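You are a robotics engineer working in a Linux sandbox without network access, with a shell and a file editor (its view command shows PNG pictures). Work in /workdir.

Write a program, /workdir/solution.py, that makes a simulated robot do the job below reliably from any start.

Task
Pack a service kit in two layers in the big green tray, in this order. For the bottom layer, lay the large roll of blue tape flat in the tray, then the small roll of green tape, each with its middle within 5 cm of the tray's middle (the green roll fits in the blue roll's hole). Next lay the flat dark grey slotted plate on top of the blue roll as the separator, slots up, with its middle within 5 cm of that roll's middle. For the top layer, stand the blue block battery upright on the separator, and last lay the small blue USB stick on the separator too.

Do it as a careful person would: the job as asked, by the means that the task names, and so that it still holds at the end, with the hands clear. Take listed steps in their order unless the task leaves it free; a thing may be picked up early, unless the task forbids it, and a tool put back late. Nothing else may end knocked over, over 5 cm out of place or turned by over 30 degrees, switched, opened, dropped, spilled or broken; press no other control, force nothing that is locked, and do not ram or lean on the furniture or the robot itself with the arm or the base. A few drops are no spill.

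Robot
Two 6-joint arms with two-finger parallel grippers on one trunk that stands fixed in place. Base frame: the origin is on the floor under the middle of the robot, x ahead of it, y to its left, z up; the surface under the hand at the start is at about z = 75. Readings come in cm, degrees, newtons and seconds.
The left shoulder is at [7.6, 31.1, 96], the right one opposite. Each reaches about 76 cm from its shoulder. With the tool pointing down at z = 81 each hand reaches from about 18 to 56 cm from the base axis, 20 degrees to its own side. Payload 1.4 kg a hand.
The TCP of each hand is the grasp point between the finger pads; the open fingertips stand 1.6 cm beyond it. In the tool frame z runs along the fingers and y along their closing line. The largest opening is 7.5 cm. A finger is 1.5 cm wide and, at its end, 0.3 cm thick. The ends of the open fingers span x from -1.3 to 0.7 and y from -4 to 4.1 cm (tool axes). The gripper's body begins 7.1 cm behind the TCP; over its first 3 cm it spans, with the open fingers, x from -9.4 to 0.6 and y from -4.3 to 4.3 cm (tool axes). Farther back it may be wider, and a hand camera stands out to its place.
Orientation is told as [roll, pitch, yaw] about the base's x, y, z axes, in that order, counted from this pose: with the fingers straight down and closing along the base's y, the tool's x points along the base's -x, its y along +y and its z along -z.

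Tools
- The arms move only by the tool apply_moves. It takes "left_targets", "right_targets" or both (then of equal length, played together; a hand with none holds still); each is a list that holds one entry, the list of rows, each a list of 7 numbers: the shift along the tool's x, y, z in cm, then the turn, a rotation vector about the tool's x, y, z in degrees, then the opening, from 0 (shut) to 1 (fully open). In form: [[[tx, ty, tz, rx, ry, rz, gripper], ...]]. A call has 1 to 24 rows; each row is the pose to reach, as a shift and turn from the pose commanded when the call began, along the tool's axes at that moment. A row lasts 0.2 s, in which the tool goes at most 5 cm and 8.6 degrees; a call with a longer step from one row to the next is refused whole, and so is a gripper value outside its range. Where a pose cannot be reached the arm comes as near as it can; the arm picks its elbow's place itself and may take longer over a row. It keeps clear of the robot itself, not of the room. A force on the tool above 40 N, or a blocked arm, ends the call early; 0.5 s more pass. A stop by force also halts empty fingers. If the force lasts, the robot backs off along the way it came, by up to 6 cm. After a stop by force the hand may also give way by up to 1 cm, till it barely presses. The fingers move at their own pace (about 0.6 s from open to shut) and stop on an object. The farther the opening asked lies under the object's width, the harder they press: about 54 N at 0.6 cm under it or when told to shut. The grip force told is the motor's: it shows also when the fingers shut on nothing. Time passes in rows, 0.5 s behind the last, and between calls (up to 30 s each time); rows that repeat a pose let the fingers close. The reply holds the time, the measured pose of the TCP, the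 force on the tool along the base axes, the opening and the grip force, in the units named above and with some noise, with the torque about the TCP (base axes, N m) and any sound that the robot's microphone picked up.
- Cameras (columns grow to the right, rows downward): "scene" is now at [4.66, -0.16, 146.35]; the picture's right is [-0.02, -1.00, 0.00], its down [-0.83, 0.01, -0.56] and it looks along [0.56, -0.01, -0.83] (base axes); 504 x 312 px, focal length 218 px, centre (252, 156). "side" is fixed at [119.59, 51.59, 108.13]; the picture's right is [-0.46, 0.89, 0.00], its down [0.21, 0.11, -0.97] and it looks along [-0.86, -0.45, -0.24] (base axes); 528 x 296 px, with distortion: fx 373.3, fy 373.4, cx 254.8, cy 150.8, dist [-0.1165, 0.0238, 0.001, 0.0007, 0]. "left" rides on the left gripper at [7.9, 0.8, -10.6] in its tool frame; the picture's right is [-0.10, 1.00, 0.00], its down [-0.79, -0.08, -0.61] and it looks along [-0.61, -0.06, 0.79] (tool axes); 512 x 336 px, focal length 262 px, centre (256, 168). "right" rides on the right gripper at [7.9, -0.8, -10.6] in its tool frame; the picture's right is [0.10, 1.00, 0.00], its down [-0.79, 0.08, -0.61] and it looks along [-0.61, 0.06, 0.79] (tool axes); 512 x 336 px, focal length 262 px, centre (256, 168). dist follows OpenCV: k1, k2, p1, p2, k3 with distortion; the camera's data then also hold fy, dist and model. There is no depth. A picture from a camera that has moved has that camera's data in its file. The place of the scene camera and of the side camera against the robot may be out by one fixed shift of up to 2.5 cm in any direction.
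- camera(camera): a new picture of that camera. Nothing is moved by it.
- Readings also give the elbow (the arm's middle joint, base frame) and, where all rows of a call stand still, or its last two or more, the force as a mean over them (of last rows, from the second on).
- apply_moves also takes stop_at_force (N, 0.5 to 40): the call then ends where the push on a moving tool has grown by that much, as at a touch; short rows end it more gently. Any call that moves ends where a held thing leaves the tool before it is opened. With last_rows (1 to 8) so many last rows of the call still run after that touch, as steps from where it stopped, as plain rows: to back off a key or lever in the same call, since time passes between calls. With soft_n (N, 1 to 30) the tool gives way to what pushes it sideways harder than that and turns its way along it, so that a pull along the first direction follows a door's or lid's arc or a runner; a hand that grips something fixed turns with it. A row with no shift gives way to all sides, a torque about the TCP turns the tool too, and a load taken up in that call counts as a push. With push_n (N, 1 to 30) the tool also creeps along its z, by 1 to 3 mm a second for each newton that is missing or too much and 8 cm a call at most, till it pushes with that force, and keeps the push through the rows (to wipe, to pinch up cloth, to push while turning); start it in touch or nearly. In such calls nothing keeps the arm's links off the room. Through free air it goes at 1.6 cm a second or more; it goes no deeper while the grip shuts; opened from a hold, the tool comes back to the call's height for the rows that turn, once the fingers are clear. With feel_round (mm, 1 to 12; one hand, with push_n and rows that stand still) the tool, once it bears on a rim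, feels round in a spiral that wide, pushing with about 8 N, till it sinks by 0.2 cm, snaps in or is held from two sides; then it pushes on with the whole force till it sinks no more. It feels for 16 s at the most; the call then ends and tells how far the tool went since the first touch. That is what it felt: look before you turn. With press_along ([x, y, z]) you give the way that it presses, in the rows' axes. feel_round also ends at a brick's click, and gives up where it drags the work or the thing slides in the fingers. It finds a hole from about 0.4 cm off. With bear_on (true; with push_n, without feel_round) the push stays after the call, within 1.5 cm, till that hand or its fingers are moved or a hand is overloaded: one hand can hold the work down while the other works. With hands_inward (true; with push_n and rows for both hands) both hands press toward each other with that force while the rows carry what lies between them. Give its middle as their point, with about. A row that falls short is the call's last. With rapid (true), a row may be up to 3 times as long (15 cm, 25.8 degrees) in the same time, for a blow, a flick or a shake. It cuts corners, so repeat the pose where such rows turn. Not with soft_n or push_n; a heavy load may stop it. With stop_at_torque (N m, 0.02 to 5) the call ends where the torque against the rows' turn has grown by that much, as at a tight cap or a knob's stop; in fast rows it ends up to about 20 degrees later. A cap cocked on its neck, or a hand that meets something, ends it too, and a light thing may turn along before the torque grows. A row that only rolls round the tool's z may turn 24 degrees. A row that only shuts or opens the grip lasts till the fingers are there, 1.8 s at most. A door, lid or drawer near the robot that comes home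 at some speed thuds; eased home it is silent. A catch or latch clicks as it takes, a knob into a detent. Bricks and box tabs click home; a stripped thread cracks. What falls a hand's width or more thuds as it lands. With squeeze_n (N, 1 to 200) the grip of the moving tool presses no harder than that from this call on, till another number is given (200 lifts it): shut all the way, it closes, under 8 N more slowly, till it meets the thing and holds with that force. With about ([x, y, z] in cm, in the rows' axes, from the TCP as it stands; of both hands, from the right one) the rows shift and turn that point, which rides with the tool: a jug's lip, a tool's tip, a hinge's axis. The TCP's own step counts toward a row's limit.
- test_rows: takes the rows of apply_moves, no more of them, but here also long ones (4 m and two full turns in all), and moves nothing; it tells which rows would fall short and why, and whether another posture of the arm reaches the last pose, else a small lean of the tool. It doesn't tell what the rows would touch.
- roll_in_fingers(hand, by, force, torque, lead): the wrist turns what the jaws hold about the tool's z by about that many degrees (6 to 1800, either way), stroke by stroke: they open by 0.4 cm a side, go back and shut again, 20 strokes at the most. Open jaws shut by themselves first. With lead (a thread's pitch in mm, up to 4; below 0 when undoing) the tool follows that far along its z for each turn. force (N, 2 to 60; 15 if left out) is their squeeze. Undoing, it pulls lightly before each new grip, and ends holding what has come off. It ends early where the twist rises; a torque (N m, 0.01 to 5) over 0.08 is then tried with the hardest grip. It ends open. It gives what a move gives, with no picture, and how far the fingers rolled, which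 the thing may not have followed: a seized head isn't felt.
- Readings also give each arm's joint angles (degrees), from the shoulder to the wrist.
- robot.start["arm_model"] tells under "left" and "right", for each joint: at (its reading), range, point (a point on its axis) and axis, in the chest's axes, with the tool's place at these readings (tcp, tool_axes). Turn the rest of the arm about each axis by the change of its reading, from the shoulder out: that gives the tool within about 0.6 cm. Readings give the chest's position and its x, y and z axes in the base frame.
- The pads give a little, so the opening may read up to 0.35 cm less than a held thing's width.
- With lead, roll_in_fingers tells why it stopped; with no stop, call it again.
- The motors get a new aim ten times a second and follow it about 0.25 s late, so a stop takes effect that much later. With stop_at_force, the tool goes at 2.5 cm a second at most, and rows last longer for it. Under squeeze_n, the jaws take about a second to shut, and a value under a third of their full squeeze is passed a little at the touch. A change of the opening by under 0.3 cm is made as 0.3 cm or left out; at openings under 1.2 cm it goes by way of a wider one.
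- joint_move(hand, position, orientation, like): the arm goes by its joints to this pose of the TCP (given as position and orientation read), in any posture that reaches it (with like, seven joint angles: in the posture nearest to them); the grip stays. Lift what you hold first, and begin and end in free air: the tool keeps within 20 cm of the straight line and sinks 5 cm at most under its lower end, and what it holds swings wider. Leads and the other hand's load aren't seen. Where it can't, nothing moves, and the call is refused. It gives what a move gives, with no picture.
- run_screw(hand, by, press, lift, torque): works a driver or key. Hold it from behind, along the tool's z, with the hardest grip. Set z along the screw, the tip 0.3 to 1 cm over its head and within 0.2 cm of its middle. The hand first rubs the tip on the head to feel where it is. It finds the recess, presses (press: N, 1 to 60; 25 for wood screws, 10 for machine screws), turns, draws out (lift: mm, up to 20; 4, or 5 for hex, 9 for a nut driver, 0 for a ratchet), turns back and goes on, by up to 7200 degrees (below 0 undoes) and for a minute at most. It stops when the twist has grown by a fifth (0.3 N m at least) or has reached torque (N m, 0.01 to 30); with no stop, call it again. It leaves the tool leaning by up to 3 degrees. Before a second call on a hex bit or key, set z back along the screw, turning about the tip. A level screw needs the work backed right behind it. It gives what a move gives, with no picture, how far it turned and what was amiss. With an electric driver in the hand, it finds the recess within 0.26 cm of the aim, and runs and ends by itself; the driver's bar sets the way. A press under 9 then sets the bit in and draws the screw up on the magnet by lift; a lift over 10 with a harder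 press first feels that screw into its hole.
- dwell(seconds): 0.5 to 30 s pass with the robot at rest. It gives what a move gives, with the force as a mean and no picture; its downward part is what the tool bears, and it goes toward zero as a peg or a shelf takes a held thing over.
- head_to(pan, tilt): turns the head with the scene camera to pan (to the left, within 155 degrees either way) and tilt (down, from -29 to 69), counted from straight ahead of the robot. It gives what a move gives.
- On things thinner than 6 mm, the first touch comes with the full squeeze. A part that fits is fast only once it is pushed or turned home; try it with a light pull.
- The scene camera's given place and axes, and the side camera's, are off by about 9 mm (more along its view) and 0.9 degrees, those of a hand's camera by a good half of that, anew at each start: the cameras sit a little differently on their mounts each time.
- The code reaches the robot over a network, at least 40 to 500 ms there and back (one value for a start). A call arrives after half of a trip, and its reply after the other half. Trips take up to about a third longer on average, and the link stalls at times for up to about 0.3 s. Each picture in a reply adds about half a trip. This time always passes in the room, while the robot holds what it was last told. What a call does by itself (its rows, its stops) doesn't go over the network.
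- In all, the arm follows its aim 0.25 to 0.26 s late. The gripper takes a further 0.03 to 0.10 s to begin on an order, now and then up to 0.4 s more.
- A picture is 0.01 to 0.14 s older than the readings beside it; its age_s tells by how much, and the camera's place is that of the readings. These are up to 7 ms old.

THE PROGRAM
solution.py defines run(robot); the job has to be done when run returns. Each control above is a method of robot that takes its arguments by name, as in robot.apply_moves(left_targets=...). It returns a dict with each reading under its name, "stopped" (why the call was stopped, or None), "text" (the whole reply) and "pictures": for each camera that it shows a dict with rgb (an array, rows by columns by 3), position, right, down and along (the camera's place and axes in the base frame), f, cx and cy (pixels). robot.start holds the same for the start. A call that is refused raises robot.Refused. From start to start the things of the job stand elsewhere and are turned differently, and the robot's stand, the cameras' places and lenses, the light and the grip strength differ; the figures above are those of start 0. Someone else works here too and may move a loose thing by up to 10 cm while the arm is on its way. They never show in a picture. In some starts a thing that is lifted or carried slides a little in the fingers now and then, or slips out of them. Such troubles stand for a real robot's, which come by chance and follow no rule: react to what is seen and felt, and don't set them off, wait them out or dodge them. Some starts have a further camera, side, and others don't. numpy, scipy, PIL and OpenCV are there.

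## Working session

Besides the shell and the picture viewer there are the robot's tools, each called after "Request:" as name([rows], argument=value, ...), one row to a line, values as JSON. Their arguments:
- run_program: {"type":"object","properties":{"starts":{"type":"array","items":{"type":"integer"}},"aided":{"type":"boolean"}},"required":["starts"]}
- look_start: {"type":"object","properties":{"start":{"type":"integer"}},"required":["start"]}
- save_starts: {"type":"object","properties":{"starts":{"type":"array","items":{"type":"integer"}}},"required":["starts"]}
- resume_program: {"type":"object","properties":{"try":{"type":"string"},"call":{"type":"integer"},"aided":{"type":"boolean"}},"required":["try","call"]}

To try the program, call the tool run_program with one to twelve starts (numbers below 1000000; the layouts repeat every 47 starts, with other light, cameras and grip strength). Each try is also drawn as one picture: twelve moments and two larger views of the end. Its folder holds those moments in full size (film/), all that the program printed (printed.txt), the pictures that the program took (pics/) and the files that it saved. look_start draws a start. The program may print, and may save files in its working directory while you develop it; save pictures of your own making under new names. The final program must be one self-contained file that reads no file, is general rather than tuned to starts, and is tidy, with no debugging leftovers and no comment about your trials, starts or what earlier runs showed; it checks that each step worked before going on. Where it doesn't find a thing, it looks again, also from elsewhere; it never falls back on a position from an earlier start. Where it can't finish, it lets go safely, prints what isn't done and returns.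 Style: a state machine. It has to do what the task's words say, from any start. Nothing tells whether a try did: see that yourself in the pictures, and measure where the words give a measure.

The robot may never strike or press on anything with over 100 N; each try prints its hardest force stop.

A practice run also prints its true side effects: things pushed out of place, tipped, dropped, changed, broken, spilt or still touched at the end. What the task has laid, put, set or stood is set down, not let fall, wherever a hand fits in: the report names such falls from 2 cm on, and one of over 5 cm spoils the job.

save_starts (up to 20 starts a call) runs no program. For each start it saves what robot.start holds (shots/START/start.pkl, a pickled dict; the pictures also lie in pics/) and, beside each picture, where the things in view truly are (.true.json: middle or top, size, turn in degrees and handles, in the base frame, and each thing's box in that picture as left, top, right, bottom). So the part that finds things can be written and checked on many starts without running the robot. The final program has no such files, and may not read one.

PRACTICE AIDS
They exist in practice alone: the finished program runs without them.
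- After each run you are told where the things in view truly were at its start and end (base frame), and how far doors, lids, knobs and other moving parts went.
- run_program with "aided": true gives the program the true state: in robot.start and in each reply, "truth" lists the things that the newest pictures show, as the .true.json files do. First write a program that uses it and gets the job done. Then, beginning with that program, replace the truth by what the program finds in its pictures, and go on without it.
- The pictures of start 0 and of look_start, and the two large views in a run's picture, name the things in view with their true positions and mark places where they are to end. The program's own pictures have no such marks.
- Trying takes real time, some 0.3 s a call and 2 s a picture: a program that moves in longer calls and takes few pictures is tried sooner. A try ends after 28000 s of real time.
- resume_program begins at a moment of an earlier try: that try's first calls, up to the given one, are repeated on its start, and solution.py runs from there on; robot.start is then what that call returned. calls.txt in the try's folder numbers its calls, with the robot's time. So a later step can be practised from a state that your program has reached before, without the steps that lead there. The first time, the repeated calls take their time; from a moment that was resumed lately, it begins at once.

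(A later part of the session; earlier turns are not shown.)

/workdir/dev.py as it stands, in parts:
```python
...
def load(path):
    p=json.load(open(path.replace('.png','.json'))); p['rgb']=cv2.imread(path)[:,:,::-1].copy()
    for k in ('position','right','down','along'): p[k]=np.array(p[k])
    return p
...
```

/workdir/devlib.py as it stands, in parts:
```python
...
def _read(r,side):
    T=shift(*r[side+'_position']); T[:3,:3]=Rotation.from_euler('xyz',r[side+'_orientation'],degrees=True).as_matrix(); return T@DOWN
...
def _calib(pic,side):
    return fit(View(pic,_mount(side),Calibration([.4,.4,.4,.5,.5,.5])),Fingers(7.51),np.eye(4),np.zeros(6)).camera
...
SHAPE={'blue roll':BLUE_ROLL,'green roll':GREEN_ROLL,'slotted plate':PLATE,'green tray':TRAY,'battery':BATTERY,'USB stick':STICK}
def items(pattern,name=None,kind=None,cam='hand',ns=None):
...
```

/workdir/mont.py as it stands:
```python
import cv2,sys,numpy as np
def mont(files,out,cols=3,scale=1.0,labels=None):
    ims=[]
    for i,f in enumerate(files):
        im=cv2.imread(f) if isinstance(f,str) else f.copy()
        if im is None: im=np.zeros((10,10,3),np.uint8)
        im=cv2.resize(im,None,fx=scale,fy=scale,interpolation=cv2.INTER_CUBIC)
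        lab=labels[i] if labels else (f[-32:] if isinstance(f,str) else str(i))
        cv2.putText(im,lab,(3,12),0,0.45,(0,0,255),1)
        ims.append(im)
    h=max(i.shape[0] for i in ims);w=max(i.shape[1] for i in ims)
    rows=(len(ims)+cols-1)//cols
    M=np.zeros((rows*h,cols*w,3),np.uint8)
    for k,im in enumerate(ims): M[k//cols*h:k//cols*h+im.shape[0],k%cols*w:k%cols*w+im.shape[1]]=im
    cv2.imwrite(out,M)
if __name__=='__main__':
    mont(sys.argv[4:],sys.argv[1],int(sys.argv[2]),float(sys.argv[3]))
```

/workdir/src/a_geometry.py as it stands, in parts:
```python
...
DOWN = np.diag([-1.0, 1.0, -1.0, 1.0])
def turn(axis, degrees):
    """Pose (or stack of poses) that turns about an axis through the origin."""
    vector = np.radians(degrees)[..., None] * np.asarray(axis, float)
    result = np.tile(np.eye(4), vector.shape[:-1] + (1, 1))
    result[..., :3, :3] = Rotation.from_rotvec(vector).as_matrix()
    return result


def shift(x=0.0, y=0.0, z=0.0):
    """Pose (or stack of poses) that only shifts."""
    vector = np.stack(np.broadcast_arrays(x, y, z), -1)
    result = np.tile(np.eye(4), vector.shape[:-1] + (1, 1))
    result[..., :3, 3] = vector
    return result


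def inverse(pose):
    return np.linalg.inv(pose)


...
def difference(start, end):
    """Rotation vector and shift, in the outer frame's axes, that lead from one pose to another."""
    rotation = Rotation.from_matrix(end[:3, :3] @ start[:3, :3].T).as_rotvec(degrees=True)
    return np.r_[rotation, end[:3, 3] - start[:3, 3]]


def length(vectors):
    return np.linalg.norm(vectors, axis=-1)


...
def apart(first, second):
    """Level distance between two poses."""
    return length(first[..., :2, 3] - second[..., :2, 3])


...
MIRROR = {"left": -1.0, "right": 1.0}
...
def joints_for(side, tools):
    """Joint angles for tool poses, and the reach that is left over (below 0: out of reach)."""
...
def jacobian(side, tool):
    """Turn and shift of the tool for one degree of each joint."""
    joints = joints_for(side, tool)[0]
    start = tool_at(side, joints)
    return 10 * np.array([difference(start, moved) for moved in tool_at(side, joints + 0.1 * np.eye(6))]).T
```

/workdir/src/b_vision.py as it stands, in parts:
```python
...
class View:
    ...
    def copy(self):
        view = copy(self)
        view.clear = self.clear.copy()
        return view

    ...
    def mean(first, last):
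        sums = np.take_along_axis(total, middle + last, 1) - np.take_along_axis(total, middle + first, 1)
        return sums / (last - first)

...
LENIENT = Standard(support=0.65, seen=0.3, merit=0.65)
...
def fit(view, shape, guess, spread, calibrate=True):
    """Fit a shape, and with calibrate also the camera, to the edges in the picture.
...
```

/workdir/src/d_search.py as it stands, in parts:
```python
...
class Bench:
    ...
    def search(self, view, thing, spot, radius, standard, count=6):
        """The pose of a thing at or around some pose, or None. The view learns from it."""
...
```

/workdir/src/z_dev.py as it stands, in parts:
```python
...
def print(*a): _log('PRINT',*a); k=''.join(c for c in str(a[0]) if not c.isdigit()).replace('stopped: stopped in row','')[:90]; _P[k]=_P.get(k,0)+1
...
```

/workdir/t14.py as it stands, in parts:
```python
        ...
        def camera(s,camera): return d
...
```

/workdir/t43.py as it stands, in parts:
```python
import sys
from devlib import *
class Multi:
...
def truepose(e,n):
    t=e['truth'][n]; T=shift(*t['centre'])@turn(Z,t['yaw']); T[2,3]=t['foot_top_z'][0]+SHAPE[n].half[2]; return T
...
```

View /workdir/v/a.png

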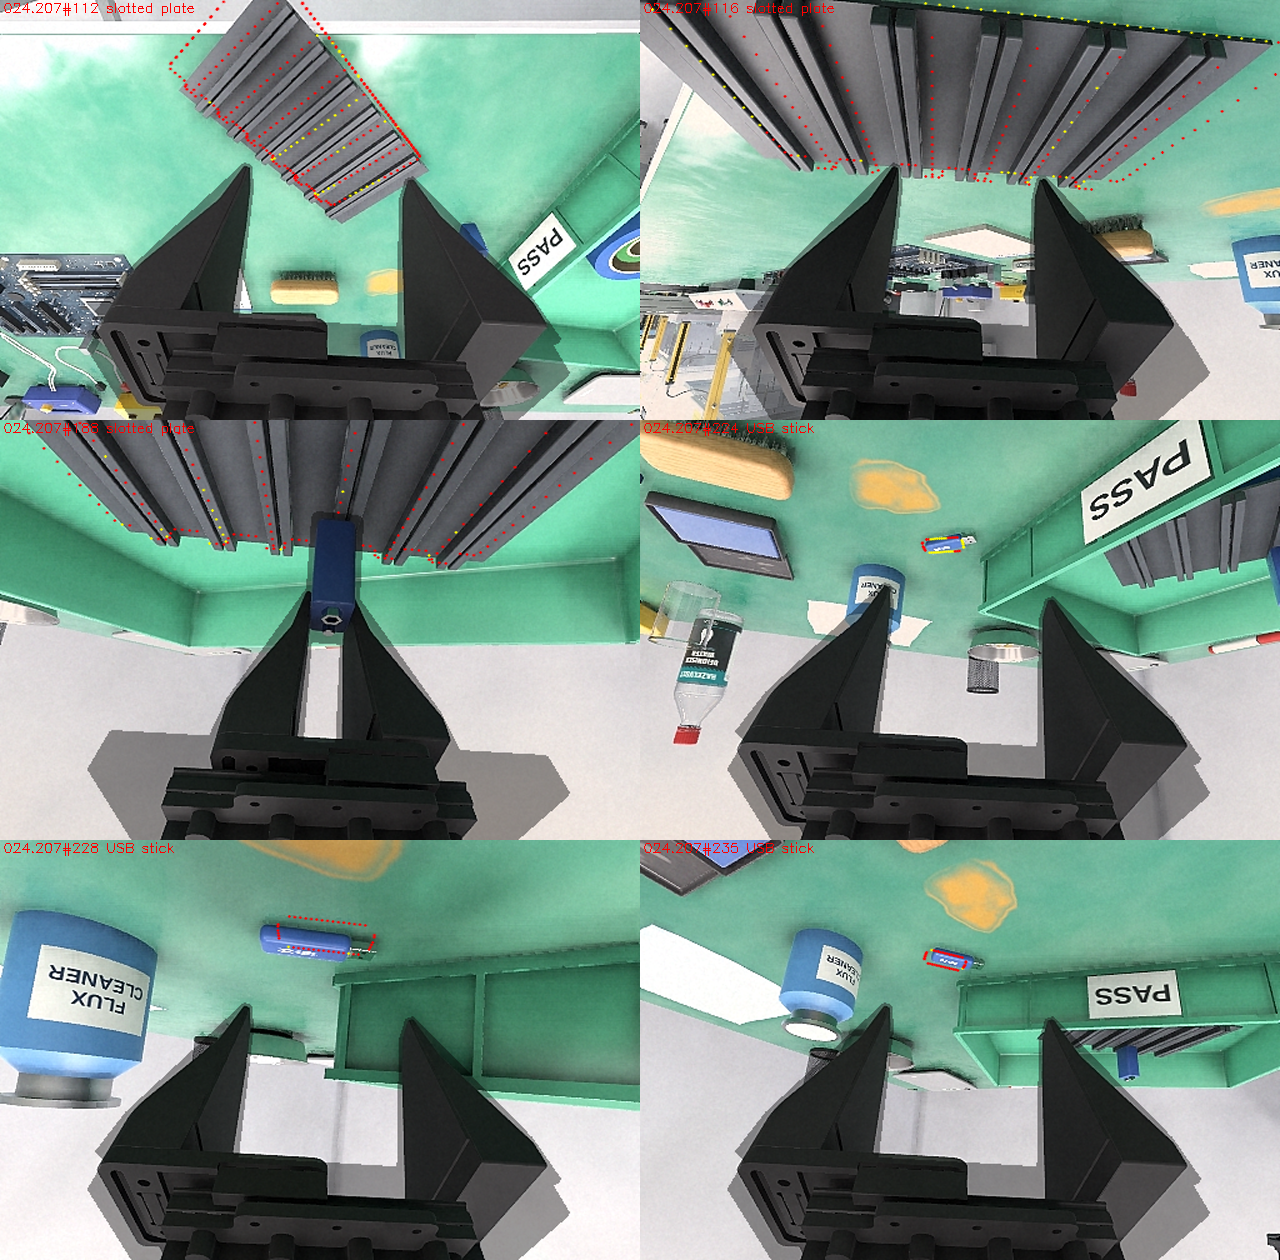

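```bash
cd /workdir && sed -i 's/^from devlib import \*/from devlib import *\nfrom devlib import _calib,_mount,_read/' t43.py && python3 t43.py 024_start207 | sed 's/  */ /g'; ls runs/024_start207/pics | head -5
```

```text
mount [ 0.09 0.11 0.02 0.58 -0.45 -1.14]
112 slott 1.00 q [ -0. 4. 111. 54. 90. 2.] off [-0.1 4.4 -4.2 5. 0.4 2.9] true-belief [ 0.1 5.2 -3. -0.2 0. -0.2] true-read [ 0. 5.2 -3. -0.2 0. -0.2]
123 slott 1.00 q [ -9. 3. 112. 54. 82. -51.] off [ 0.3 4.4 -4.2 4.9 0.5 3.3] true-belief [-0. 0.9 -2.9 -0.4 -0.1 -0. ] true-read [ 0.8 5.5 -3. -0.3 0.2 -0.4]
127 slott 0.98 q [ 7. 15. 136. 1. 117. 46.] off [-0.8 4.1 -4.9 5.9 -0.3 2.3] true-belief [ 1.1 -0.6 -1.6 -0. 0. -0.1] true-read [ 0.7 4.2 -2.5 0.1 -0.3 -1. ]
171 slott 0.96 q [ 36. 44. 45. 68. 84. -18.] off [-1.4 6.2 -9.6 9.1 0. 1.3] true-belief [-0.6 0. -0.1 -0.4 -0.1 -0.3] true-read [-3.1 5.1 -2.6 -0.1 -1.4 -1.2]
176 batte 0.99 q [22. 29. 87. 38. 90. -0.] off [-1.3 4.8 -6.4 7.1 -0.2 1.6] true-belief [ 0.2 0.1 0.2 -0.2 -0.1 0.2] true-read [-1.3 5.5 -2.7 0.1 -0.9 -1. ]
180 batte 0.99 q [ 23. 33. 101. 1. 99. 9.] off [-1.4 4.3 -6.4 7.7 -0.7 1.7] true-belief [ 0. 0.4 0.4 -0.1 -0.1 0.1] true-read [-0.5 5.6 -2.2 0.4 -0.8 -1.6]
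188 slott 0.99 q [ 39. 62. 46. 29. 80. -15.] off [ -1.5 8.3 -14.9 13.1 -0. 1.5] true-belief [-0.9 0.3 -0. -0.3 -0.4 -0.2] true-read [-3.4 5.9 -2.6 0.3 -1.6 -1.9]
195 slott 0.98 q [ 40. 63. 46. 26. 81. -13.] off [ -1.5 8.1 -14.7 13. -0.2 1.4] true-belief [-0.1 0.2 0.5 -0.5 -0.3 -0. ] true-read [-3.3 5.9 -2.4 0.3 -1.6 -2. ]
213 slott 0.96 q [42. 53. 36. 60. 90. -0.] off [ -1.6 11.9 -21.7 15.8 -0.1 1.3] true-belief [ 0.2 0.1 0.4 -0.7 -0.2 -0. ] true-read [-3.4 4.9 -2.7 0.2 -1.8 -1.4]
219 batte 0.98 q [-32. -3. 102. 75. 89. -11.] off [ 73. 71.9 -88.4 2.3 5.8 35.2] true-belief [-0.1 -0.2 1. -0.1 0.2 0.1] true-read [ 3.4 -14.9 37. 25.9 53. -7.2]
224 USB s 0.98 q [16. 25. 93. 21. 91. -1.] off [-1. 4.4 -5.6 6.8 -0.2 2.1] true-belief [ 0.2 0. 0.2 -0.4 -0.1 0.2] true-read [-0.1 5.8 -2.6 -0. -0.7 -1.5]
228 USB s 0.98 q [ 10. 75. 32. 27. 65. -30.] off [ -0.1 6.8 -12.7 11.7 1. 3. ] true-belief [-0.2 0.2 -0.3 -1.8 -0.1 0. ] true-read [-0. 7.2 -2.8 -1.4 -0.5 -1.9]
235 USB s 1.00 q [ -3. 57. 38. 61. 59. -60.] off [ -0. 11.7 -21.5 15.2 0.9 3.1] true-belief [-0.1 -0.2 -0.1 -0.9 -0.1 0.1] true-read [ 0.6 6.9 -2.8 -0.9 -0.1 -1.3]
239 USB s 0.98 q [ 13. 77. 30. 22. 78. -44.] off [-0.4 4.9 -8.7 9.8 0.7 2.9] true-belief [ 0. 0.3 -0.2 -1.9 -0.4 0.1] true-read [ 0.2 6.7 -2.9 -1.4 -0.9 -2.2]
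247 USB s 0.94 q [ 28. 47. 58. 43. 113. 36.] off [ 0.7 3.2 -3.9 6.1 2.5 4.1] true-belief [-0.4 -1.1 -0.8 -1.6 0.8 0. ] true-read [-2. 3.1 -3.7 -0.9 -0.2 -1.4]
251 USB s 0.96 q [12. 75. 34. 22. 77. 15.] off [ -0.2 10.4 -19.9 15.7 0.5 2.9] true-belief [ 0.3 0.6 0.3 -1.5 -0.1 0.1] true-read [ 0.3 6.9 -2.5 -0.9 -0.4 -1.9]
260 USB s 0.97 q [16. 26. 90. 21. 91. -1.] off [-0.9 4.1 -5.2 6.7 -0.1 2.2] true-belief [ 0.9 0.3 0.5 -0.6 -0.2 0.1] true-read [-0. 5.8 -2.6 -0.1 -0.7 -1.6]
264 USB s 1.00 q [ 8. 75. 34. 23. 85. 83.] off [-0.2 -0.1 2.6 1.1 0. 2.8] true-belief [ 1.4 -1.6 0.8 -2. -0. 0.2] true-read [ 1.4 4.1 -2.2 -1. -0.4 -2. ]
272 USB s 1.00 q [ -4. 54. 41. 59. 58. -60.] off [ 0.1 12.4 -22.8 16. 0.9 3. ] true-belief [ 1. 0.5 0.1 -0.8 -0.1 0.1] true-read [ 0.7 7.2 -2.6 -0.7 -0. -1.3]
276 USB s 1.00 q [ 13. 70. 39. 18. 78. -13.] off [ -0.6 13.3 -25.7 18.5 0.4 2.7] true-belief [ 0.8 0.9 0.5 -1.1 -0.4 -0. ] true-read [ 0.3 6.8 -2.6 -0.5 -0.7 -2.1]
300 USB s 0.98 q [ 36. 53. 42. 63. 127. 65.] off [ 0.3 -5.9 13.7 -5.8 1.1 0.9] true-belief [ 1.6 -1.6 1.8 -2.8 -0.2 -0.5] true-read [-1.5 0.8 -0.7 -1.8 -1.3 -1.5]
304 USB s 0.95 q [ 12. 69. 43. 17. 101. 10.] off [ 0. 15.3 -29.2 19.6 1.2 2.6] true-belief [ 0.4 0.4 0.6 -0.6 0.2 -0.1] true-read [-0. 5.2 -2.6 -0. -0.2 -2.2]
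312 USB s 0.97 q [13. 21. 98. 19. 90. -1.] off [-0.9 4.4 -5.2 6.5 -0.2 2.3] true-belief [ 1.4 0.3 0.7 -0.5 -0.1 0.2] true-read [ 0.3 5.9 -2.5 -0. -0.5 -1.6]
316 USB s 1.00 q [ 10. 69. 42. 16. 89. -33.] off [ -0.2 11.7 -22.5 16.7 0.1 2.6] true-belief [ 1.1 0.8 1.2 -0.9 0.2 0.1] true-read [ 0.8 6.2 -2. -0.4 -0.2 -2.2]
345 USB s 0.98 q [ -6. 36. 72. 47. 57. -63.] off [ 0.2 5.7 -8.7 8.3 0.9 3.1] true-belief [ 1.3 -0.1 0.2 -0.3 -0.1 0.4] true-read [ 0.9 7. -2.6 -0.2 0.1 -1.1]
349 USB s 0.94 q [ 6. 69. 40. 30. 60. -39.] off [ -0.3 13.6 -26.4 18.7 0.8 2.7] true-belief [ 0.7 0.6 0.1 -0.9 -0.3 0.1] true-read [ 0.1 7.4 -2.7 -0.6 -0.5 -1.7]
358 USB s 0.98 q [ 14. 19. 100. 17. 90. -1.] off [-1.1 4.5 -5.3 6.4 -0.5 2.1] true-belief [ 1.2 0.5 0.7 -0.4 -0.1 -0. ] true-read [ 0.3 5.9 -2.3 0.1 -0.6 -1.7]
368 USB s 0.99 q [ -6. 39. 65. 49. 57. -61.] off [ 0.2 6.5 -10.4 9.4 0.9 3.1] true-belief [ 1. 0.2 0.1 -0.3 -0.1 0.2] true-read [ 1. 7.1 -2.5 -0.2 0. -1.2]
378 USB s 0.99 q [ 33. 50. 48. 57. 122. 58.] off [-0.5 -1.4 5.1 -0.8 0.5 0.8] true-belief [ 1.2 -1. 1.3 -1.8 -0.2 -0.6] true-read [-1.5 2.1 -1.3 -0.9 -1.3 -1.5]
391 USB s 0.98 q [ 15. 19. 100. 18. 90. -1.] off [-1.1 4.5 -5.3 6.4 -0.4 2. ] true-belief [ 1.2 0.6 0.7 -0.4 -0.2 0. ] true-read [ 0.2 5.9 -2.3 0.1 -0.6 -1.6]
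395 USB s 1.00 q [11. 65. 45. 21. 97. 37.] off [ 0. 7.2 -13. 11.1 0.9 2.8] true-belief [ 0.9 -0. 0.4 -1. 0.2 0.1] true-read [ 0.4 5.1 -2.5 -0.3 -0.1 -1.9]
419 USB s 1.00 q [ 10. 52. 39. 66. 73. -52.] off [ -0.6 11.1 -19.8 14.3 0.5 2.3] true-belief [ 1.3 0.4 -0.1 -0.8 -0.3 0.1] true-read [-0.7 6.3 -2.9 -0.7 -0.7 -1.2]
423 USB s 0.99 q [ 12. 64. 44. 34. 67. -37.] off [ -0.6 11.3 -21.3 16. 0.4 2.3] true-belief [ 1.1 0.7 0.4 -0.8 -0.4 0.3] true-read [-0.5 6.9 -2.6 -0.4 -0.8 -1.6]
457 USB s 0.98 q [ 38. 42. 61. 53. 121. 60.] off [-1.3 2.1 -1.2 3. 0.3 0.8] true-belief [ 1.4 0.1 0.6 -1. -0.3 -0.4] true-read [-2. 2.7 -2. 0. -1.5 -1.5]
000_left.json
000_left.png
000_right.json
000_right.png
000_scene.json
```

```bash
cd /workdir && cat > t44.py <<'E'
import sys
from t43 import *
from devlib import _calib,_mount,_read
out={}
for d in sorted(glob.glob('runs/02[0-4]_*'))[int(sys.argv[1])::2]:
  d=d[5:]
  try: rec=pickle.load(open(f'runs/{d}/rec.pkl','rb'))
  except Exception: continue
  Ms={s:_calib(rec[0][2]['pictures'][s],s) for s in MIRROR}; done=set()
  for e in items(d,kind='rest'):
    if e['n'] in done: continue
    done.add(e['n']); side=rec[e['n']][1].get('camera')
    if side not in Ms: continue
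    t=e['truth'].get(e['name'])
    if not t or t['tilt']>1: continue
    v=e['view']; cam0=v.camera.copy(); r=rec[e['n']-1][2]; T=_read(r,side); M=Ms[side]
    o=truepose(e,e['name']); sunk=e['name']=='green roll' and apart(o,truepose(e,'blue roll'))<3
    if sunk: continue
    sh=Multi([(SHAPE[n],truepose(e,n)) for n in {e['name'],'green tray'}],o)
    w=copy(v); p=e['bench'].search(w,e['thing'],e['guesses'][0],e['radius'],LENIENT,2)
    if p is None or apart(p,o)>4: continue
    v.doubt=np.diag([2,2,2,1,1,1])**2; v.effect=np.eye(6); v.pivot=T[:3,3]
    v.camera=shift(*(o-p)[:3,3])@w.camera
    f=fit(v,sh,o,np.full(6,1e-3))
    out.setdefault((d,side),[]).append(dict(n=e['n'],name=e['name'],support=f.support,T=T,tool=f.camera@inverse(M),doubt=f.doubt,q=r[side+'_joint angles'],M=M,err=(p-o)[:3,3],width=r[side+'_grip_width']))
pickle.dump(out,open(f'/tmp/true{sys.argv[1]}.pkl','wb'))
E
export OMP_NUM_THREADS=1; time (python3 t44.py 0 & python3 t44.py 1; wait)
```

```text
real	5m4.352s
user	9m14.610s
sys	0m20.760s
```

```bash
cd /workdir && cp /tmp/true?.pkl old/ && cat > t45.py <<'E'
from devlib import *
D={}
for k in (0,1): D.update(pickle.load(open(f'old/true{k}.pkl','rb')))
G=[]
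for (d,side),L in D.items():
    L=[x for x in L if x['support']>.9]
    for x in L:
        x['y']=difference(x['T'],x['tool']); x['J']=jacobian(side,x['T']); x['side']=side; x['d']=d; x['qq']=joints_for(side,x['T'])[0]
    L=[x for x in L if length(x['y'][3:])<4]
    if len(L)>3: G.append(L)
J0={s:jacobian(s,shift(42,-30*MIRROR[s],85)@DOWN) for s in MIRROR}
if __name__=='__main__':
    x=G[1][3]; print(x['q'],x['qq'])
    P=[]
    for L in G:
        if L[0]['side']!='right': continue
        A=np.vstack([np.c_[x['J'],np.eye(6)[:,3:]] for x in L]); y=np.hstack([x['y'] for x in L]); W=block_diag(*[inverse(x['doubt']*2+np.diag([.3,.3,.3,.1,.1,.1])**2) for x in L])
        p=np.linalg.solve(A.T@W@A+np.eye(9)/100,A.T@W@y); r=y-A@p; P.append(p)
        if abs(p[1:4].sum())>3: print(L[0]['d'],len(L),p,(r@W@r/len(r)).round(1),'zeroed',-J0['right'][3:]@p[:6],difference(np.eye(4),L[0]['M'])[3:]-[7.95,-.79,-10.63])
    P=np.array(P); print(len(P),P.mean(0),P.std(0)); print(np.corrcoef(P.T))
E
python3 t45.py
```

```text
[3.5, 38.1, 0.0, 95.8, 36.2, 93.7, 20.9] [ 3.48 38.08 95.8  36.18 93.72 20.84]
021_start118 13 [-0.2   0.44  0.26  2.64 -0.79 -1.44  1.29 -0.09  0.04] 1.0 zeroed [1.34 0.01 0.15] [-0.44  0.4   0.58]
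022_start123 7 [ 0.22  0.27 -0.41  3.31  1.56 -0.05  1.13  0.26 -0.24] 0.9 zeroed [ 1.2   0.32 -0.23] [-0.06  0.35  1.09]
023_start157 13 [-0.4   0.95 -1.43 -3.5   0.03 -5.83 -2.02  0.66  0.24] 2.1 zeroed [-2.11  0.71  0.35] [-0.15  0.38  1.21]
024_start193 16 [-0.36  0.83 -1.3   5.52 -0.5  -0.49  1.47 -0.   -0.23] 1.8 zeroed [ 1.72  0.12 -0.37] [ 0.38  0.18 -0.47]
024_start207 27 [-0.    1.39 -1.79  6.21  0.59  2.86  1.46 -0.2  -0.14] 1.9 zeroed [ 1.85 -0.04 -0.25] [ 0.58 -0.45 -1.14]
021_start123 15 [ 0.62  0.46 -0.01  3.06  1.81  0.2   1.21 -0.03  0.09] 1.6 zeroed [1.37 0.12 0.04] [-0.06  0.35  1.09]
022_start146 11 [-0.17  0.39 -0.81  5.58 -0.12 -0.    1.78 -0.02 -0.34] 0.7 zeroed [ 1.95  0.07 -0.47] [-0.51  0.26  0.37]
024_start192 14 [-0.73  0.84 -0.02  2.37 -1.81 -5.8   1.04  0.15  0.31] 1.4 zeroed [1.14 0.38 0.31] [-0.33  0.1   0.35]
024_start204 12 [-0.09  0.41  0.16 -4.41  0.18 -5.47 -1.6   0.41  0.53] 1.7 zeroed [-1.68  0.53  0.64] [-0.14  0.32 -0.05]
56 [-0.02  0.44  0.04  0.05  0.05 -0.06  0.1  -0.06  0.22] [0.35 0.33 0.62 2.1  1.21 2.54 0.77 0.29 0.19]
[[ 1.   -0.43  0.23 -0.12  0.88  0.02 -0.05  0.29 -0.08]
 [-0.43  1.   -0.75  0.26 -0.37  0.2   0.02 -0.28 -0.09]
 [ 0.23 -0.75  1.   -0.37  0.   -0.11  0.02 -0.08  0.56]
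 [-0.12  0.26 -0.37  1.   -0.14  0.3   0.92 -0.29 -0.76]
 [ 0.88 -0.37  0.   -0.14  1.   -0.15 -0.19  0.62 -0.19]
 [ 0.02  0.2  -0.11  0.3  -0.15  1.    0.28 -0.78 -0.12]
 [-0.05  0.02  0.02  0.92 -0.19  0.28  1.   -0.38 -0.56]
 [ 0.29 -0.28 -0.08 -0.29  0.62 -0.78 -0.38  1.   -0.09]
 [-0.08 -0.09  0.56 -0.76 -0.19 -0.12 -0.56 -0.09  1.  ]]
```

```bash
cd /workdir && cat > t46.py <<'E'
from t45 import *
for L in G:
    if L[0]['side']!='right' or L[0]['d'] not in('024_start207','024_start193','024_start204'): continue
    Z0=np.vstack([np.zeros((3,6)),J0['right'][3:]])
    A=np.vstack([np.c_[x['J']-Z0,np.eye(6)[:,5:]] for x in L]); y=np.hstack([x['y'] for x in L]); W=block_diag(*[inverse(x['doubt']*2+np.diag([.3,.3,.3,.1,.1,.1])**2) for x in L])
    p=np.linalg.solve(A.T@W@A+np.diag(np.array([.03,.03,.05,3,3,3,.3])**-2.),A.T@W@y); r=(y-A@p).reshape(-1,6); print(L[0]['d'],p)
    for x,rr in sorted(zip(L,r),key=lambda a:a[0]['qq'][2]): print('  ',x['n'],x['name'][:3],x['qq'].round(),rr.round(1),'sd',np.sqrt(np.diag(x['doubt']))[[1,3,5]].round(1))
E
python3 t46.py | sed 's/  */ /g'
```

```text
024_start193 [ 0.02 0.03 -0.05 5.14 -0.55 -0.08 0.06]
 222 USB [14. 74. 31. 36. 99. 13.] [ 0.2 0.2 0.4 -1.2 -0.5 -0.1] sd [0.7 0.1 0.1]
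 147 slo [44. 48. 38. 75. 91. 2.] [ 0. -0.6 0.2 -0.1 -0.2 0.1] sd [0.1 0. 0. ]
 259 USB [ 9. 68. 40. 41. 74. -31.] [-0.1 -0.1 -0.1 -0.6 0.1 -0. ] sd [0.3 0.1 0.1]
 233 USB [ 17. 72. 40. 20. 104. -16.] [ 0.2 0.6 1. -0.6 0. -0. ] sd [0.4 0.1 0. ]
 197 USB [ 15. 75. 44. 6. 92. -88.] [-1.1 -0.3 -0.7 -0.6 -0. -0.1] sd [1.5 0.2 0.1]
 218 USB [ -1. 53. 44. 60. 65. -55.] [-0.1 -0.5 -0.3 -0.6 -0.1 0. ] sd [0.2 0.2 0.1]
 165 slo [ 40. 59. 49. 35. 80. -15.] [-0.4 -0.6 -0.1 -0.1 -0.3 0.1] sd [0.1 0. 0. ]
 170 slo [ 40. 58. 54. 29. 80. -14.] [-0.5 -0.5 -0.1 -0. -0.3 -0. ] sd [0.1 0. 0. ]
 187 slo [42. 41. 59. 51. 90. 1.] [-0.1 -0.6 -0. -0. -0.2 0.1] sd [0.1 0. 0. ]
 318 slo [42. 42. 63. 52. 91. 2.] [-0.2 -0.6 0.1 -0. -0.1 0.1] sd [0.1 0. 0. ]
 193 USB [13. 41. 68. 37. 90. 0.] [-0. -0.5 -0.1 -0.1 -0.2 0. ] sd [0.6 0.3 0.1]
 153 bat [ 3. 33. 83. 45. 90. 1.] [-0. -0.8 0.2 -0.2 -0.2 0.1] sd [0.4 0.2 0.2]
 255 USB [14. 24. 95. 26. 90. 1.] [ 0. -0.5 -0. -0. -0.1 0. ] sd [0.4 0.3 0.1]
 157 bat [ -1. 31. 101. 11. 77. -21.] [-0.1 -0.5 0.5 -0.1 0.1 0.2] sd [0.3 0.1 0.1]
 100 slo [ -2. 3. 111. 56. 90. 1.] [-0.1 -0.8 -0. -0.1 0. 0.1] sd [0.2 0.1 0. ]
 104 slo [ -2. 16. 132. 2. 91. 1.] [-0.2 -0.7 0. -0.1 0.1 0.2] sd [0.1 0. 0. ]
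024_start207 [ 0.13 0.07 -0.18 5.98 0.3 3.12 -0.05]
 228 USB [ 10. 75. 32. 27. 65. -30.] [-0.6 -0.3 -0.7 -1.7 -0.1 0.1] sd [0.2 0.1 0. ]
 251 USB [12. 75. 34. 22. 77. 15.] [-0.5 0.1 -0.5 -1.4 -0.1 0. ] sd [0.2 0.1 0. ]
 264 USB [ 8. 75. 34. 23. 85. 83.] [ 0.2 -2.3 -0. -1.9 -0.1 0.1] sd [1.1 0.2 0.1]
 213 slo [42. 53. 36. 60. 90. -0.] [-0.5 -0.3 0. -0.3 -0.2 0. ] sd [0.1 0. 0. ]
 235 USB [ -3. 57. 38. 61. 59. -60.] [-0.7 -0.5 -0.4 -0.8 -0.2 0.1] sd [0.2 0.2 0.1]
 419 USB [ 10. 52. 39. 66. 73. -52.] [-0.4 -0.5 -0.1 -0.6 -0.2 -0. ] sd [0.1 0.1 0.1]
 272 USB [ -4. 54. 41. 59. 58. -60.] [-0.8 -0.3 -0.3 -0.7 -0.2 0.1] sd [0.2 0.2 0.1]
 316 USB [ 10. 69. 42. 16. 89. -33.] [-0.4 -0. 0. -1. 0.1 0.1] sd [0.4 0.1 0.1]
 304 USB [ 12. 69. 43. 17. 101. 10.] [-1.1 -0.3 -0.5 -0.6 0.2 -0. ] sd [1.4 0.1 0.1]
 423 USB [ 12. 64. 44. 34. 67. -37.] [-0.6 -0.3 -0.3 -0.6 -0.3 0.1] sd [0.1 0. 0. ]
 171 slo [ 36. 44. 45. 68. 84. -18.] [-0.2 -0.5 0.2 -0.3 0.1 -0. ] sd [0.1 0.1 0. ]
 395 USB [11. 65. 45. 21. 97. 37.] [-0.6 -0.7 -0.4 -0.9 0.2 0.2] sd [1.1 0.3 0.1]
 195 slo [ 40. 63. 46. 26. 81. -13.] [-0.7 -0.3 -0.1 -0.3 -0.3 -0. ] sd [0.1 0. 0. ]
 188 slo [ 39. 62. 46. 29. 80. -15.] [-0.8 -0.3 -0.3 -0.3 -0.3 -0. ] sd [0.1 0. 0. ]
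 378 USB [ 33. 50. 48. 57. 122. 58.] [-0.2 -2.6 0.7 -1.2 -0.2 -0.7] sd [1.3 0.5 0.4]
 457 USB [ 38. 42. 61. 53. 121. 60.] [-0.2 -1.8 0.5 -0.7 -0.2 -0.5] sd [1.2 0.4 0.5]
 368 USB [ -6. 39. 65. 49. 57. -61.] [-0.7 -0.4 -0.2 -0.2 -0.1 0.3] sd [0.1 0.2 0.1]
 345 USB [ -6. 36. 72. 47. 57. -63.] [-0.7 -0.5 -0.2 -0.2 -0.1 0.3] sd [0.1 0.1 0.1]
 176 bat [22. 29. 87. 38. 90. -0.] [-0.1 -0.4 0.1 -0.1 -0.1 0.2] sd [0.1 0.1 0.1]
 260 USB [16. 26. 90. 21. 91. -1.] [-0.2 -0.4 -0.2 -0.5 -0.1 0.2] sd [0.3 0.3 0.1]
 224 USB [16. 25. 93. 21. 91. -1.] [-0.2 -0.4 -0.1 -0.3 -0.1 0.2] sd [0.3 0.3 0.1]
 312 USB [13. 21. 98. 19. 90. -1.] [-0.2 -0.4 -0.2 -0.4 -0.1 0.2] sd [0.3 0.3 0.1]
 391 USB [ 15. 19. 100. 18. 90. -1.] [-0.2 -0.3 -0. -0.3 -0.1 0.2] sd [0.3 0.2 0.1]
 180 bat [ 23. 33. 101. 1. 99. 9.] [-0.3 -0.1 0.1 -0.2 -0.1 0.3] sd [0.1 0.1 0. ]
 112 slo [ -0. 4. 111. 54. 90. 2.] [-0.2 -0.6 -0. -0.2 0. 0.3] sd [0.2 0.1 0.1]
 123 slo [ -9. 3. 112. 54. 82. -51.] [-0.4 -0.6 -0. -0.2 -0.1 0.3] sd [0.3 0.1 0.1]
 127 slo [ 7. 15. 136. 1. 117. 46.] [ 0.2 -0.4 -0. -0.2 0.1 0.3] sd [0.1 0. 0. ]
024_start204 [-0.03 0. 0.03 -3.82 0.33 -5.39 -0.12]
 189 slo [40. 52. 43. 75. 88. -0.] [-0. -0.2 -0.1 0.1 -0.1 -0.2] sd [0.1 0. 0. ]
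 224 USB [11. 66. 48. 35. 87. -1.] [ 1.1 -4.4 -2.8 -0.8 -0.4 -0.1] sd [1.1 0.2 0.1]
 167 slo [ 38. 56. 49. 59. 82. -18.] [-0. -0.2 0. 0.2 -0.2 -0.1] sd [0.1 0. 0. ]
 171 slo [ 39. 58. 51. 57. 82. -17.] [-0.2 -0.1 0. 0.2 -0.2 -0.1] sd [0.1 0. 0. ]
 220 USB [ -4. 50. 52. 67. 63. -55.] [-1.3 0.2 -1.2 -0.7 -0.3 1.2] sd [0.3 0.3 0.2]
 150 slo [41. 40. 56. 80. 89. 0.] [ 0.1 -0.1 -0.1 0.1 -0. -0.1] sd [0.1 0. 0. ]
 194 USB [14. 40. 70. 44. 88. 1.] [ 0.2 -1. -0.3 -0.2 -0.1 0. ] sd [0.5 0.3 0.1]
 277 slo [ 33. 34. 75. 63. 73. -48.] [ 0.2 -0.4 0.3 -0. 0. 0. ] sd [0.1 0. 0. ]
 159 bat [ 13. 43. 78. 45. 81. -21.] [ 0.3 -0.6 -0.4 0.1 -0. 0. ] sd [0.2 0. 0. ]
 250 slo [ 46. 41. 89. 31. 116. 51.] [-0.1 0.3 0.5 -0.1 -0.1 -0.1] sd [0.1 0. 0. ]
 111 slo [-11. 3. 109. 57. 90. 1.] [ 0.1 -1.1 -0.1 0. 0.1 0.2] sd [0.3 0.1 0.1]
 115 slo [-11. 30. 111. 32. 98. 37.] [ 0.4 -0.9 0.3 0.2 0.1 0.2] sd [0.1 0. 0. ]
```

```bash
cd /workdir && cat > t47.py <<'E'
from t45 import *
R=[]
for L in G:
    s=L[0]['side']; Z0=np.vstack([np.zeros((3,6)),J0[s][3:]])
    A=np.vstack([np.c_[x['J']-Z0,np.eye(6)[:,3:]] for x in L]); y=np.hstack([x['y'] for x in L]); W=block_diag(*[inverse(x['doubt']*2+np.diag([.3,.3,.3,.1,.1,.1])**2+np.diag([0,0,0,1,1,0])*(x['qq'][2]<55)) for x in L])
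    p=np.linalg.solve(A.T@W@A+np.diag(np.array([.03,.03,.05,3,3,3,.2,.2,.3])**-2.),A.T@W@y); r=(y-A@p).reshape(-1,6)
    sh=-J0[s][3:]@p[:6]
    for x,rr in zip(L,r):
        u=turn(Z,MIRROR[s]*x['qq'][0])[:3,0]; sd=np.sqrt(u@x['doubt'][3:,3:]@u)
        if sd<.2: R.append((x['qq'][2],sh@u,rr[3:]@u,rr[5]))
R=np.array(R); np.save('/tmp/R.npy',R)
qs=[10,28,33,38,43,50,60,80,150]; ss=[-2.5,-1.2,-.7,-.3,.3,.7,1.2,1.7,2.5]
print('      '+''.join(f'{a:+.1f}..{b:+.1f}   ' for a,b in zip(ss,ss[1:])))
for c in (2,3):
  for a,b in zip(qs,qs[1:]):
    row=''
    for s0,s1 in zip(ss,ss[1:]):
        m=(R[:,0]>=a)&(R[:,0]<b)&(R[:,1]>=s0)&(R[:,1]<s1); row+=f'{R[m,c].mean():+.2f}({m.sum():3d})   ' if m.any() else ' '*13
    print(f'{a:3d}-{b:3d}',row)
E
python3 t47.py
```

```text
      -2.5..-1.2   -1.2..-0.7   -0.7..-0.3   -0.3..+0.3   +0.3..+0.7   +0.7..+1.2   +1.2..+1.7   +1.7..+2.5   
 10- 28                                                                                                         
 28- 33                                        -0.11(  3)   -0.01(  1)                             -1.40(  2)   
 33- 38                           +0.04(  4)   -0.04( 11)   +0.02( 10)   +0.12(  2)   -0.28(  8)   -1.04(  4)   
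 38- 43 -1.03(  2)   -0.10( 11)   +0.05( 10)   -0.02( 27)   -0.02( 10)   -0.04(  8)   -0.32(  7)   -0.53(  7)   
 43- 50 -0.44(  9)   +0.05( 11)   -0.04( 11)   -0.05( 66)   -0.02( 25)   +0.00(  7)   -0.22(  7)   -0.41(  6)   
 50- 60 -0.27(  1)   +0.02( 17)   -0.02( 30)   -0.03(103)   -0.02( 23)   -0.00( 17)   -0.13( 10)   -0.14(  1)   
 60- 80 -0.05( 11)   -0.03( 15)   -0.04( 32)   -0.05( 67)   -0.09( 34)   -0.08( 33)   -0.11( 28)   -0.13(  5)   
 80-150 +0.02( 18)   -0.01( 47)   -0.01( 45)   -0.05(139)   -0.07( 96)   -0.02( 63)   -0.03( 39)   -0.02( 16)   
 10- 28                                                                                                         
 28- 33                                        -0.33(  3)   -0.23(  1)                             -0.09(  2)   
 33- 38                           -0.07(  4)   -0.08( 11)   -0.09( 10)   -0.13(  2)   -0.11(  8)   -0.04(  4)   
 38- 43 -0.15(  2)   -0.15( 11)   -0.10( 10)   -0.04( 27)   -0.06( 10)   -0.09(  8)   -0.10(  7)   -0.10(  7)   
 43- 50 -0.16(  9)   -0.11( 11)   -0.07( 11)   -0.08( 66)   -0.06( 25)   -0.06(  7)   -0.00(  7)   -0.10(  6)   
 50- 60 -0.17(  1)   -0.11( 17)   -0.05( 30)   -0.12(103)   -0.12( 23)   -0.10( 17)   -0.01( 10)   -0.07(  1)   
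 60- 80 +0.02( 11)   -0.07( 15)   -0.04( 32)   -0.06( 67)   -0.00( 34)   -0.04( 33)   -0.04( 28)   +0.06(  5)   
 80-150 +0.10( 18)   +0.10( 47)   +0.04( 45)   +0.07(139)   +0.08( 96)   +0.08( 63)   +0.10( 39)   +0.08( 16)   
```

```bash
cd /workdir && cat > t48.py <<'E'
from t45 import *
from scipy.optimize import least_squares
R=np.load('/tmp/R.npy'); r=51.62*(1-np.cos(np.radians(R[:,0]-13.76)/2)); pred=-R[:,1]**2/4/r
for k in np.argsort(R[:,1]):
    if pred[k]<-.2: print(f'q3 {R[k,0]:.0f} s {R[k,1]:+.2f} obs {R[k,2]:+.2f} pred {pred[k]:+.2f} z {R[k,3]:+.2f}',end=' | ')
E
python3 t48.py | fold -w 208
```

```text
q3 63 s -1.95 obs -0.20 pred -0.21 z +0.14 | q3 50 s -1.88 obs -0.36 pred -0.35 z -0.01 | q3 38 s -1.63 obs -0.97 pred -0.58 z -0.18 | q3 39 s -1.63 obs -1.09 pred -0.55 z -0.13 | q3 48 s -1.54 obs -0.90 pred
 -0.26 z -0.16 | q3 44 s -1.47 obs -0.50 pred -0.30 z -0.15 | q3 46 s -1.44 obs -0.53 pred -0.26 z -0.18 | q3 49 s -1.39 obs -0.31 pred -0.20 z -0.15 | q3 48 s -1.37 obs -0.34 pred -0.20 z -0.19 | q3 46 s -1.
30 obs -0.33 pred -0.21 z -0.18 | q3 44 s -1.23 obs -0.24 pred -0.22 z -0.22 | q3 40 s -1.17 obs -0.27 pred -0.25 z -0.04 | q3 36 s +0.95 obs +0.26 pred -0.24 z -0.14 | q3 38 s +1.02 obs +0.09 pred -0.22 z -0
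.17 | q3 39 s +1.02 obs -0.14 pred -0.22 z -0.11 | q3 38 s +1.15 obs +0.04 pred -0.28 z +0.07 | q3 39 s +1.24 obs -0.28 pred -0.32 z -0.16 | q3 40 s +1.25 obs -0.29 pred -0.29 z +0.15 | q3 38 s +1.27 obs -0.2
4 pred -0.35 z -0.05 | q3 38 s +1.28 obs -0.28 pred -0.36 z -0.19 | q3 39 s +1.30 obs -0.39 pred -0.35 z -0.08 | q3 38 s +1.35 obs -0.14 pred -0.40 z -0.29 | q3 45 s +1.38 obs -0.07 pred -0.25 z -0.05 | q3 37
 s +1.38 obs -0.25 pred -0.45 z +0.07 | q3 38 s +1.41 obs -0.19 pred -0.43 z +0.03 | q3 34 s +1.42 obs -0.18 pred -0.61 z -0.28 | q3 39 s +1.42 obs -0.21 pred -0.41 z -0.39 | q3 40 s +1.42 obs -0.45 pred -0.3
7 z -0.27 | q3 49 s +1.51 obs -0.21 pred -0.24 z -0.01 | q3 52 s +1.52 obs -0.15 pred -0.20 z -0.08 | q3 44 s +1.53 obs -0.15 pred -0.33 z -0.00 | q3 47 s +1.53 obs -0.21 pred -0.28 z -0.01 | q3 49 s +1.54 ob
s -0.21 pred -0.24 z +0.05 | q3 38 s +1.55 obs -0.28 pred -0.54 z +0.00 | q3 42 s +1.55 obs -0.44 pred -0.38 z +0.02 | q3 36 s +1.55 obs -0.51 pred -0.65 z -0.08 | q3 45 s +1.56 obs -0.33 pred -0.31 z -0.03 |
 q3 43 s +1.61 obs -0.40 pred -0.39 z +0.05 | q3 37 s +1.62 obs -0.37 pred -0.62 z -0.02 | q3 36 s +1.73 obs -0.36 pred -0.81 z -0.10 | q3 46 s +1.81 obs -0.37 pred -0.40 z -0.12 | q3 46 s +1.83 obs -0.37 pre
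d -0.42 z -0.13 | q3 45 s +1.89 obs -0.21 pred -0.47 z -0.14 | q3 40 s +1.92 obs -0.47 pred -0.66 z -0.15 | q3 44 s +1.94 obs -0.52 pred -0.53 z -0.23 | q3 58 s +1.95 obs -0.14 pred -0.25 z -0.07 | q3 31 s +1
.95 obs -1.20 pred -1.70 z -0.16 | q3 40 s +2.00 obs -0.55 pred -0.74 z -0.11 | q3 44 s +2.03 obs -0.50 pred -0.58 z -0.01 | q3 39 s +2.06 obs -0.46 pred -0.89 z -0.20 | q3 43 s +2.32 obs -0.41 pred -0.81 z -
0.16 | q3 44 s +2.33 obs -0.51 pred -0.75 z +0.02 | q3 34 s +2.33 obs -1.32 pred -1.74 z -0.07 | q3 42 s +2.34 obs -0.76 pred -0.88 z -0.03 | q3 32 s +2.34 obs -1.60 pred -2.16 z -0.01 | q3 39 s +2.34 obs -0.
50 pred -1.09 z -0.12 | q3 34 s +2.35 obs -1.78 pred -1.67 z +0.03 | q3 65 s +2.38 obs -0.06 pred -0.28 z +0.23 | q3 72 s +2.38 obs -0.05 pred -0.21 z +0.22 | q3 41 s +2.38 obs -0.57 pred -1.00 z +0.05 | q3 3
8 s +2.38 obs -0.71 pred -1.26 z -0.02 | 
```

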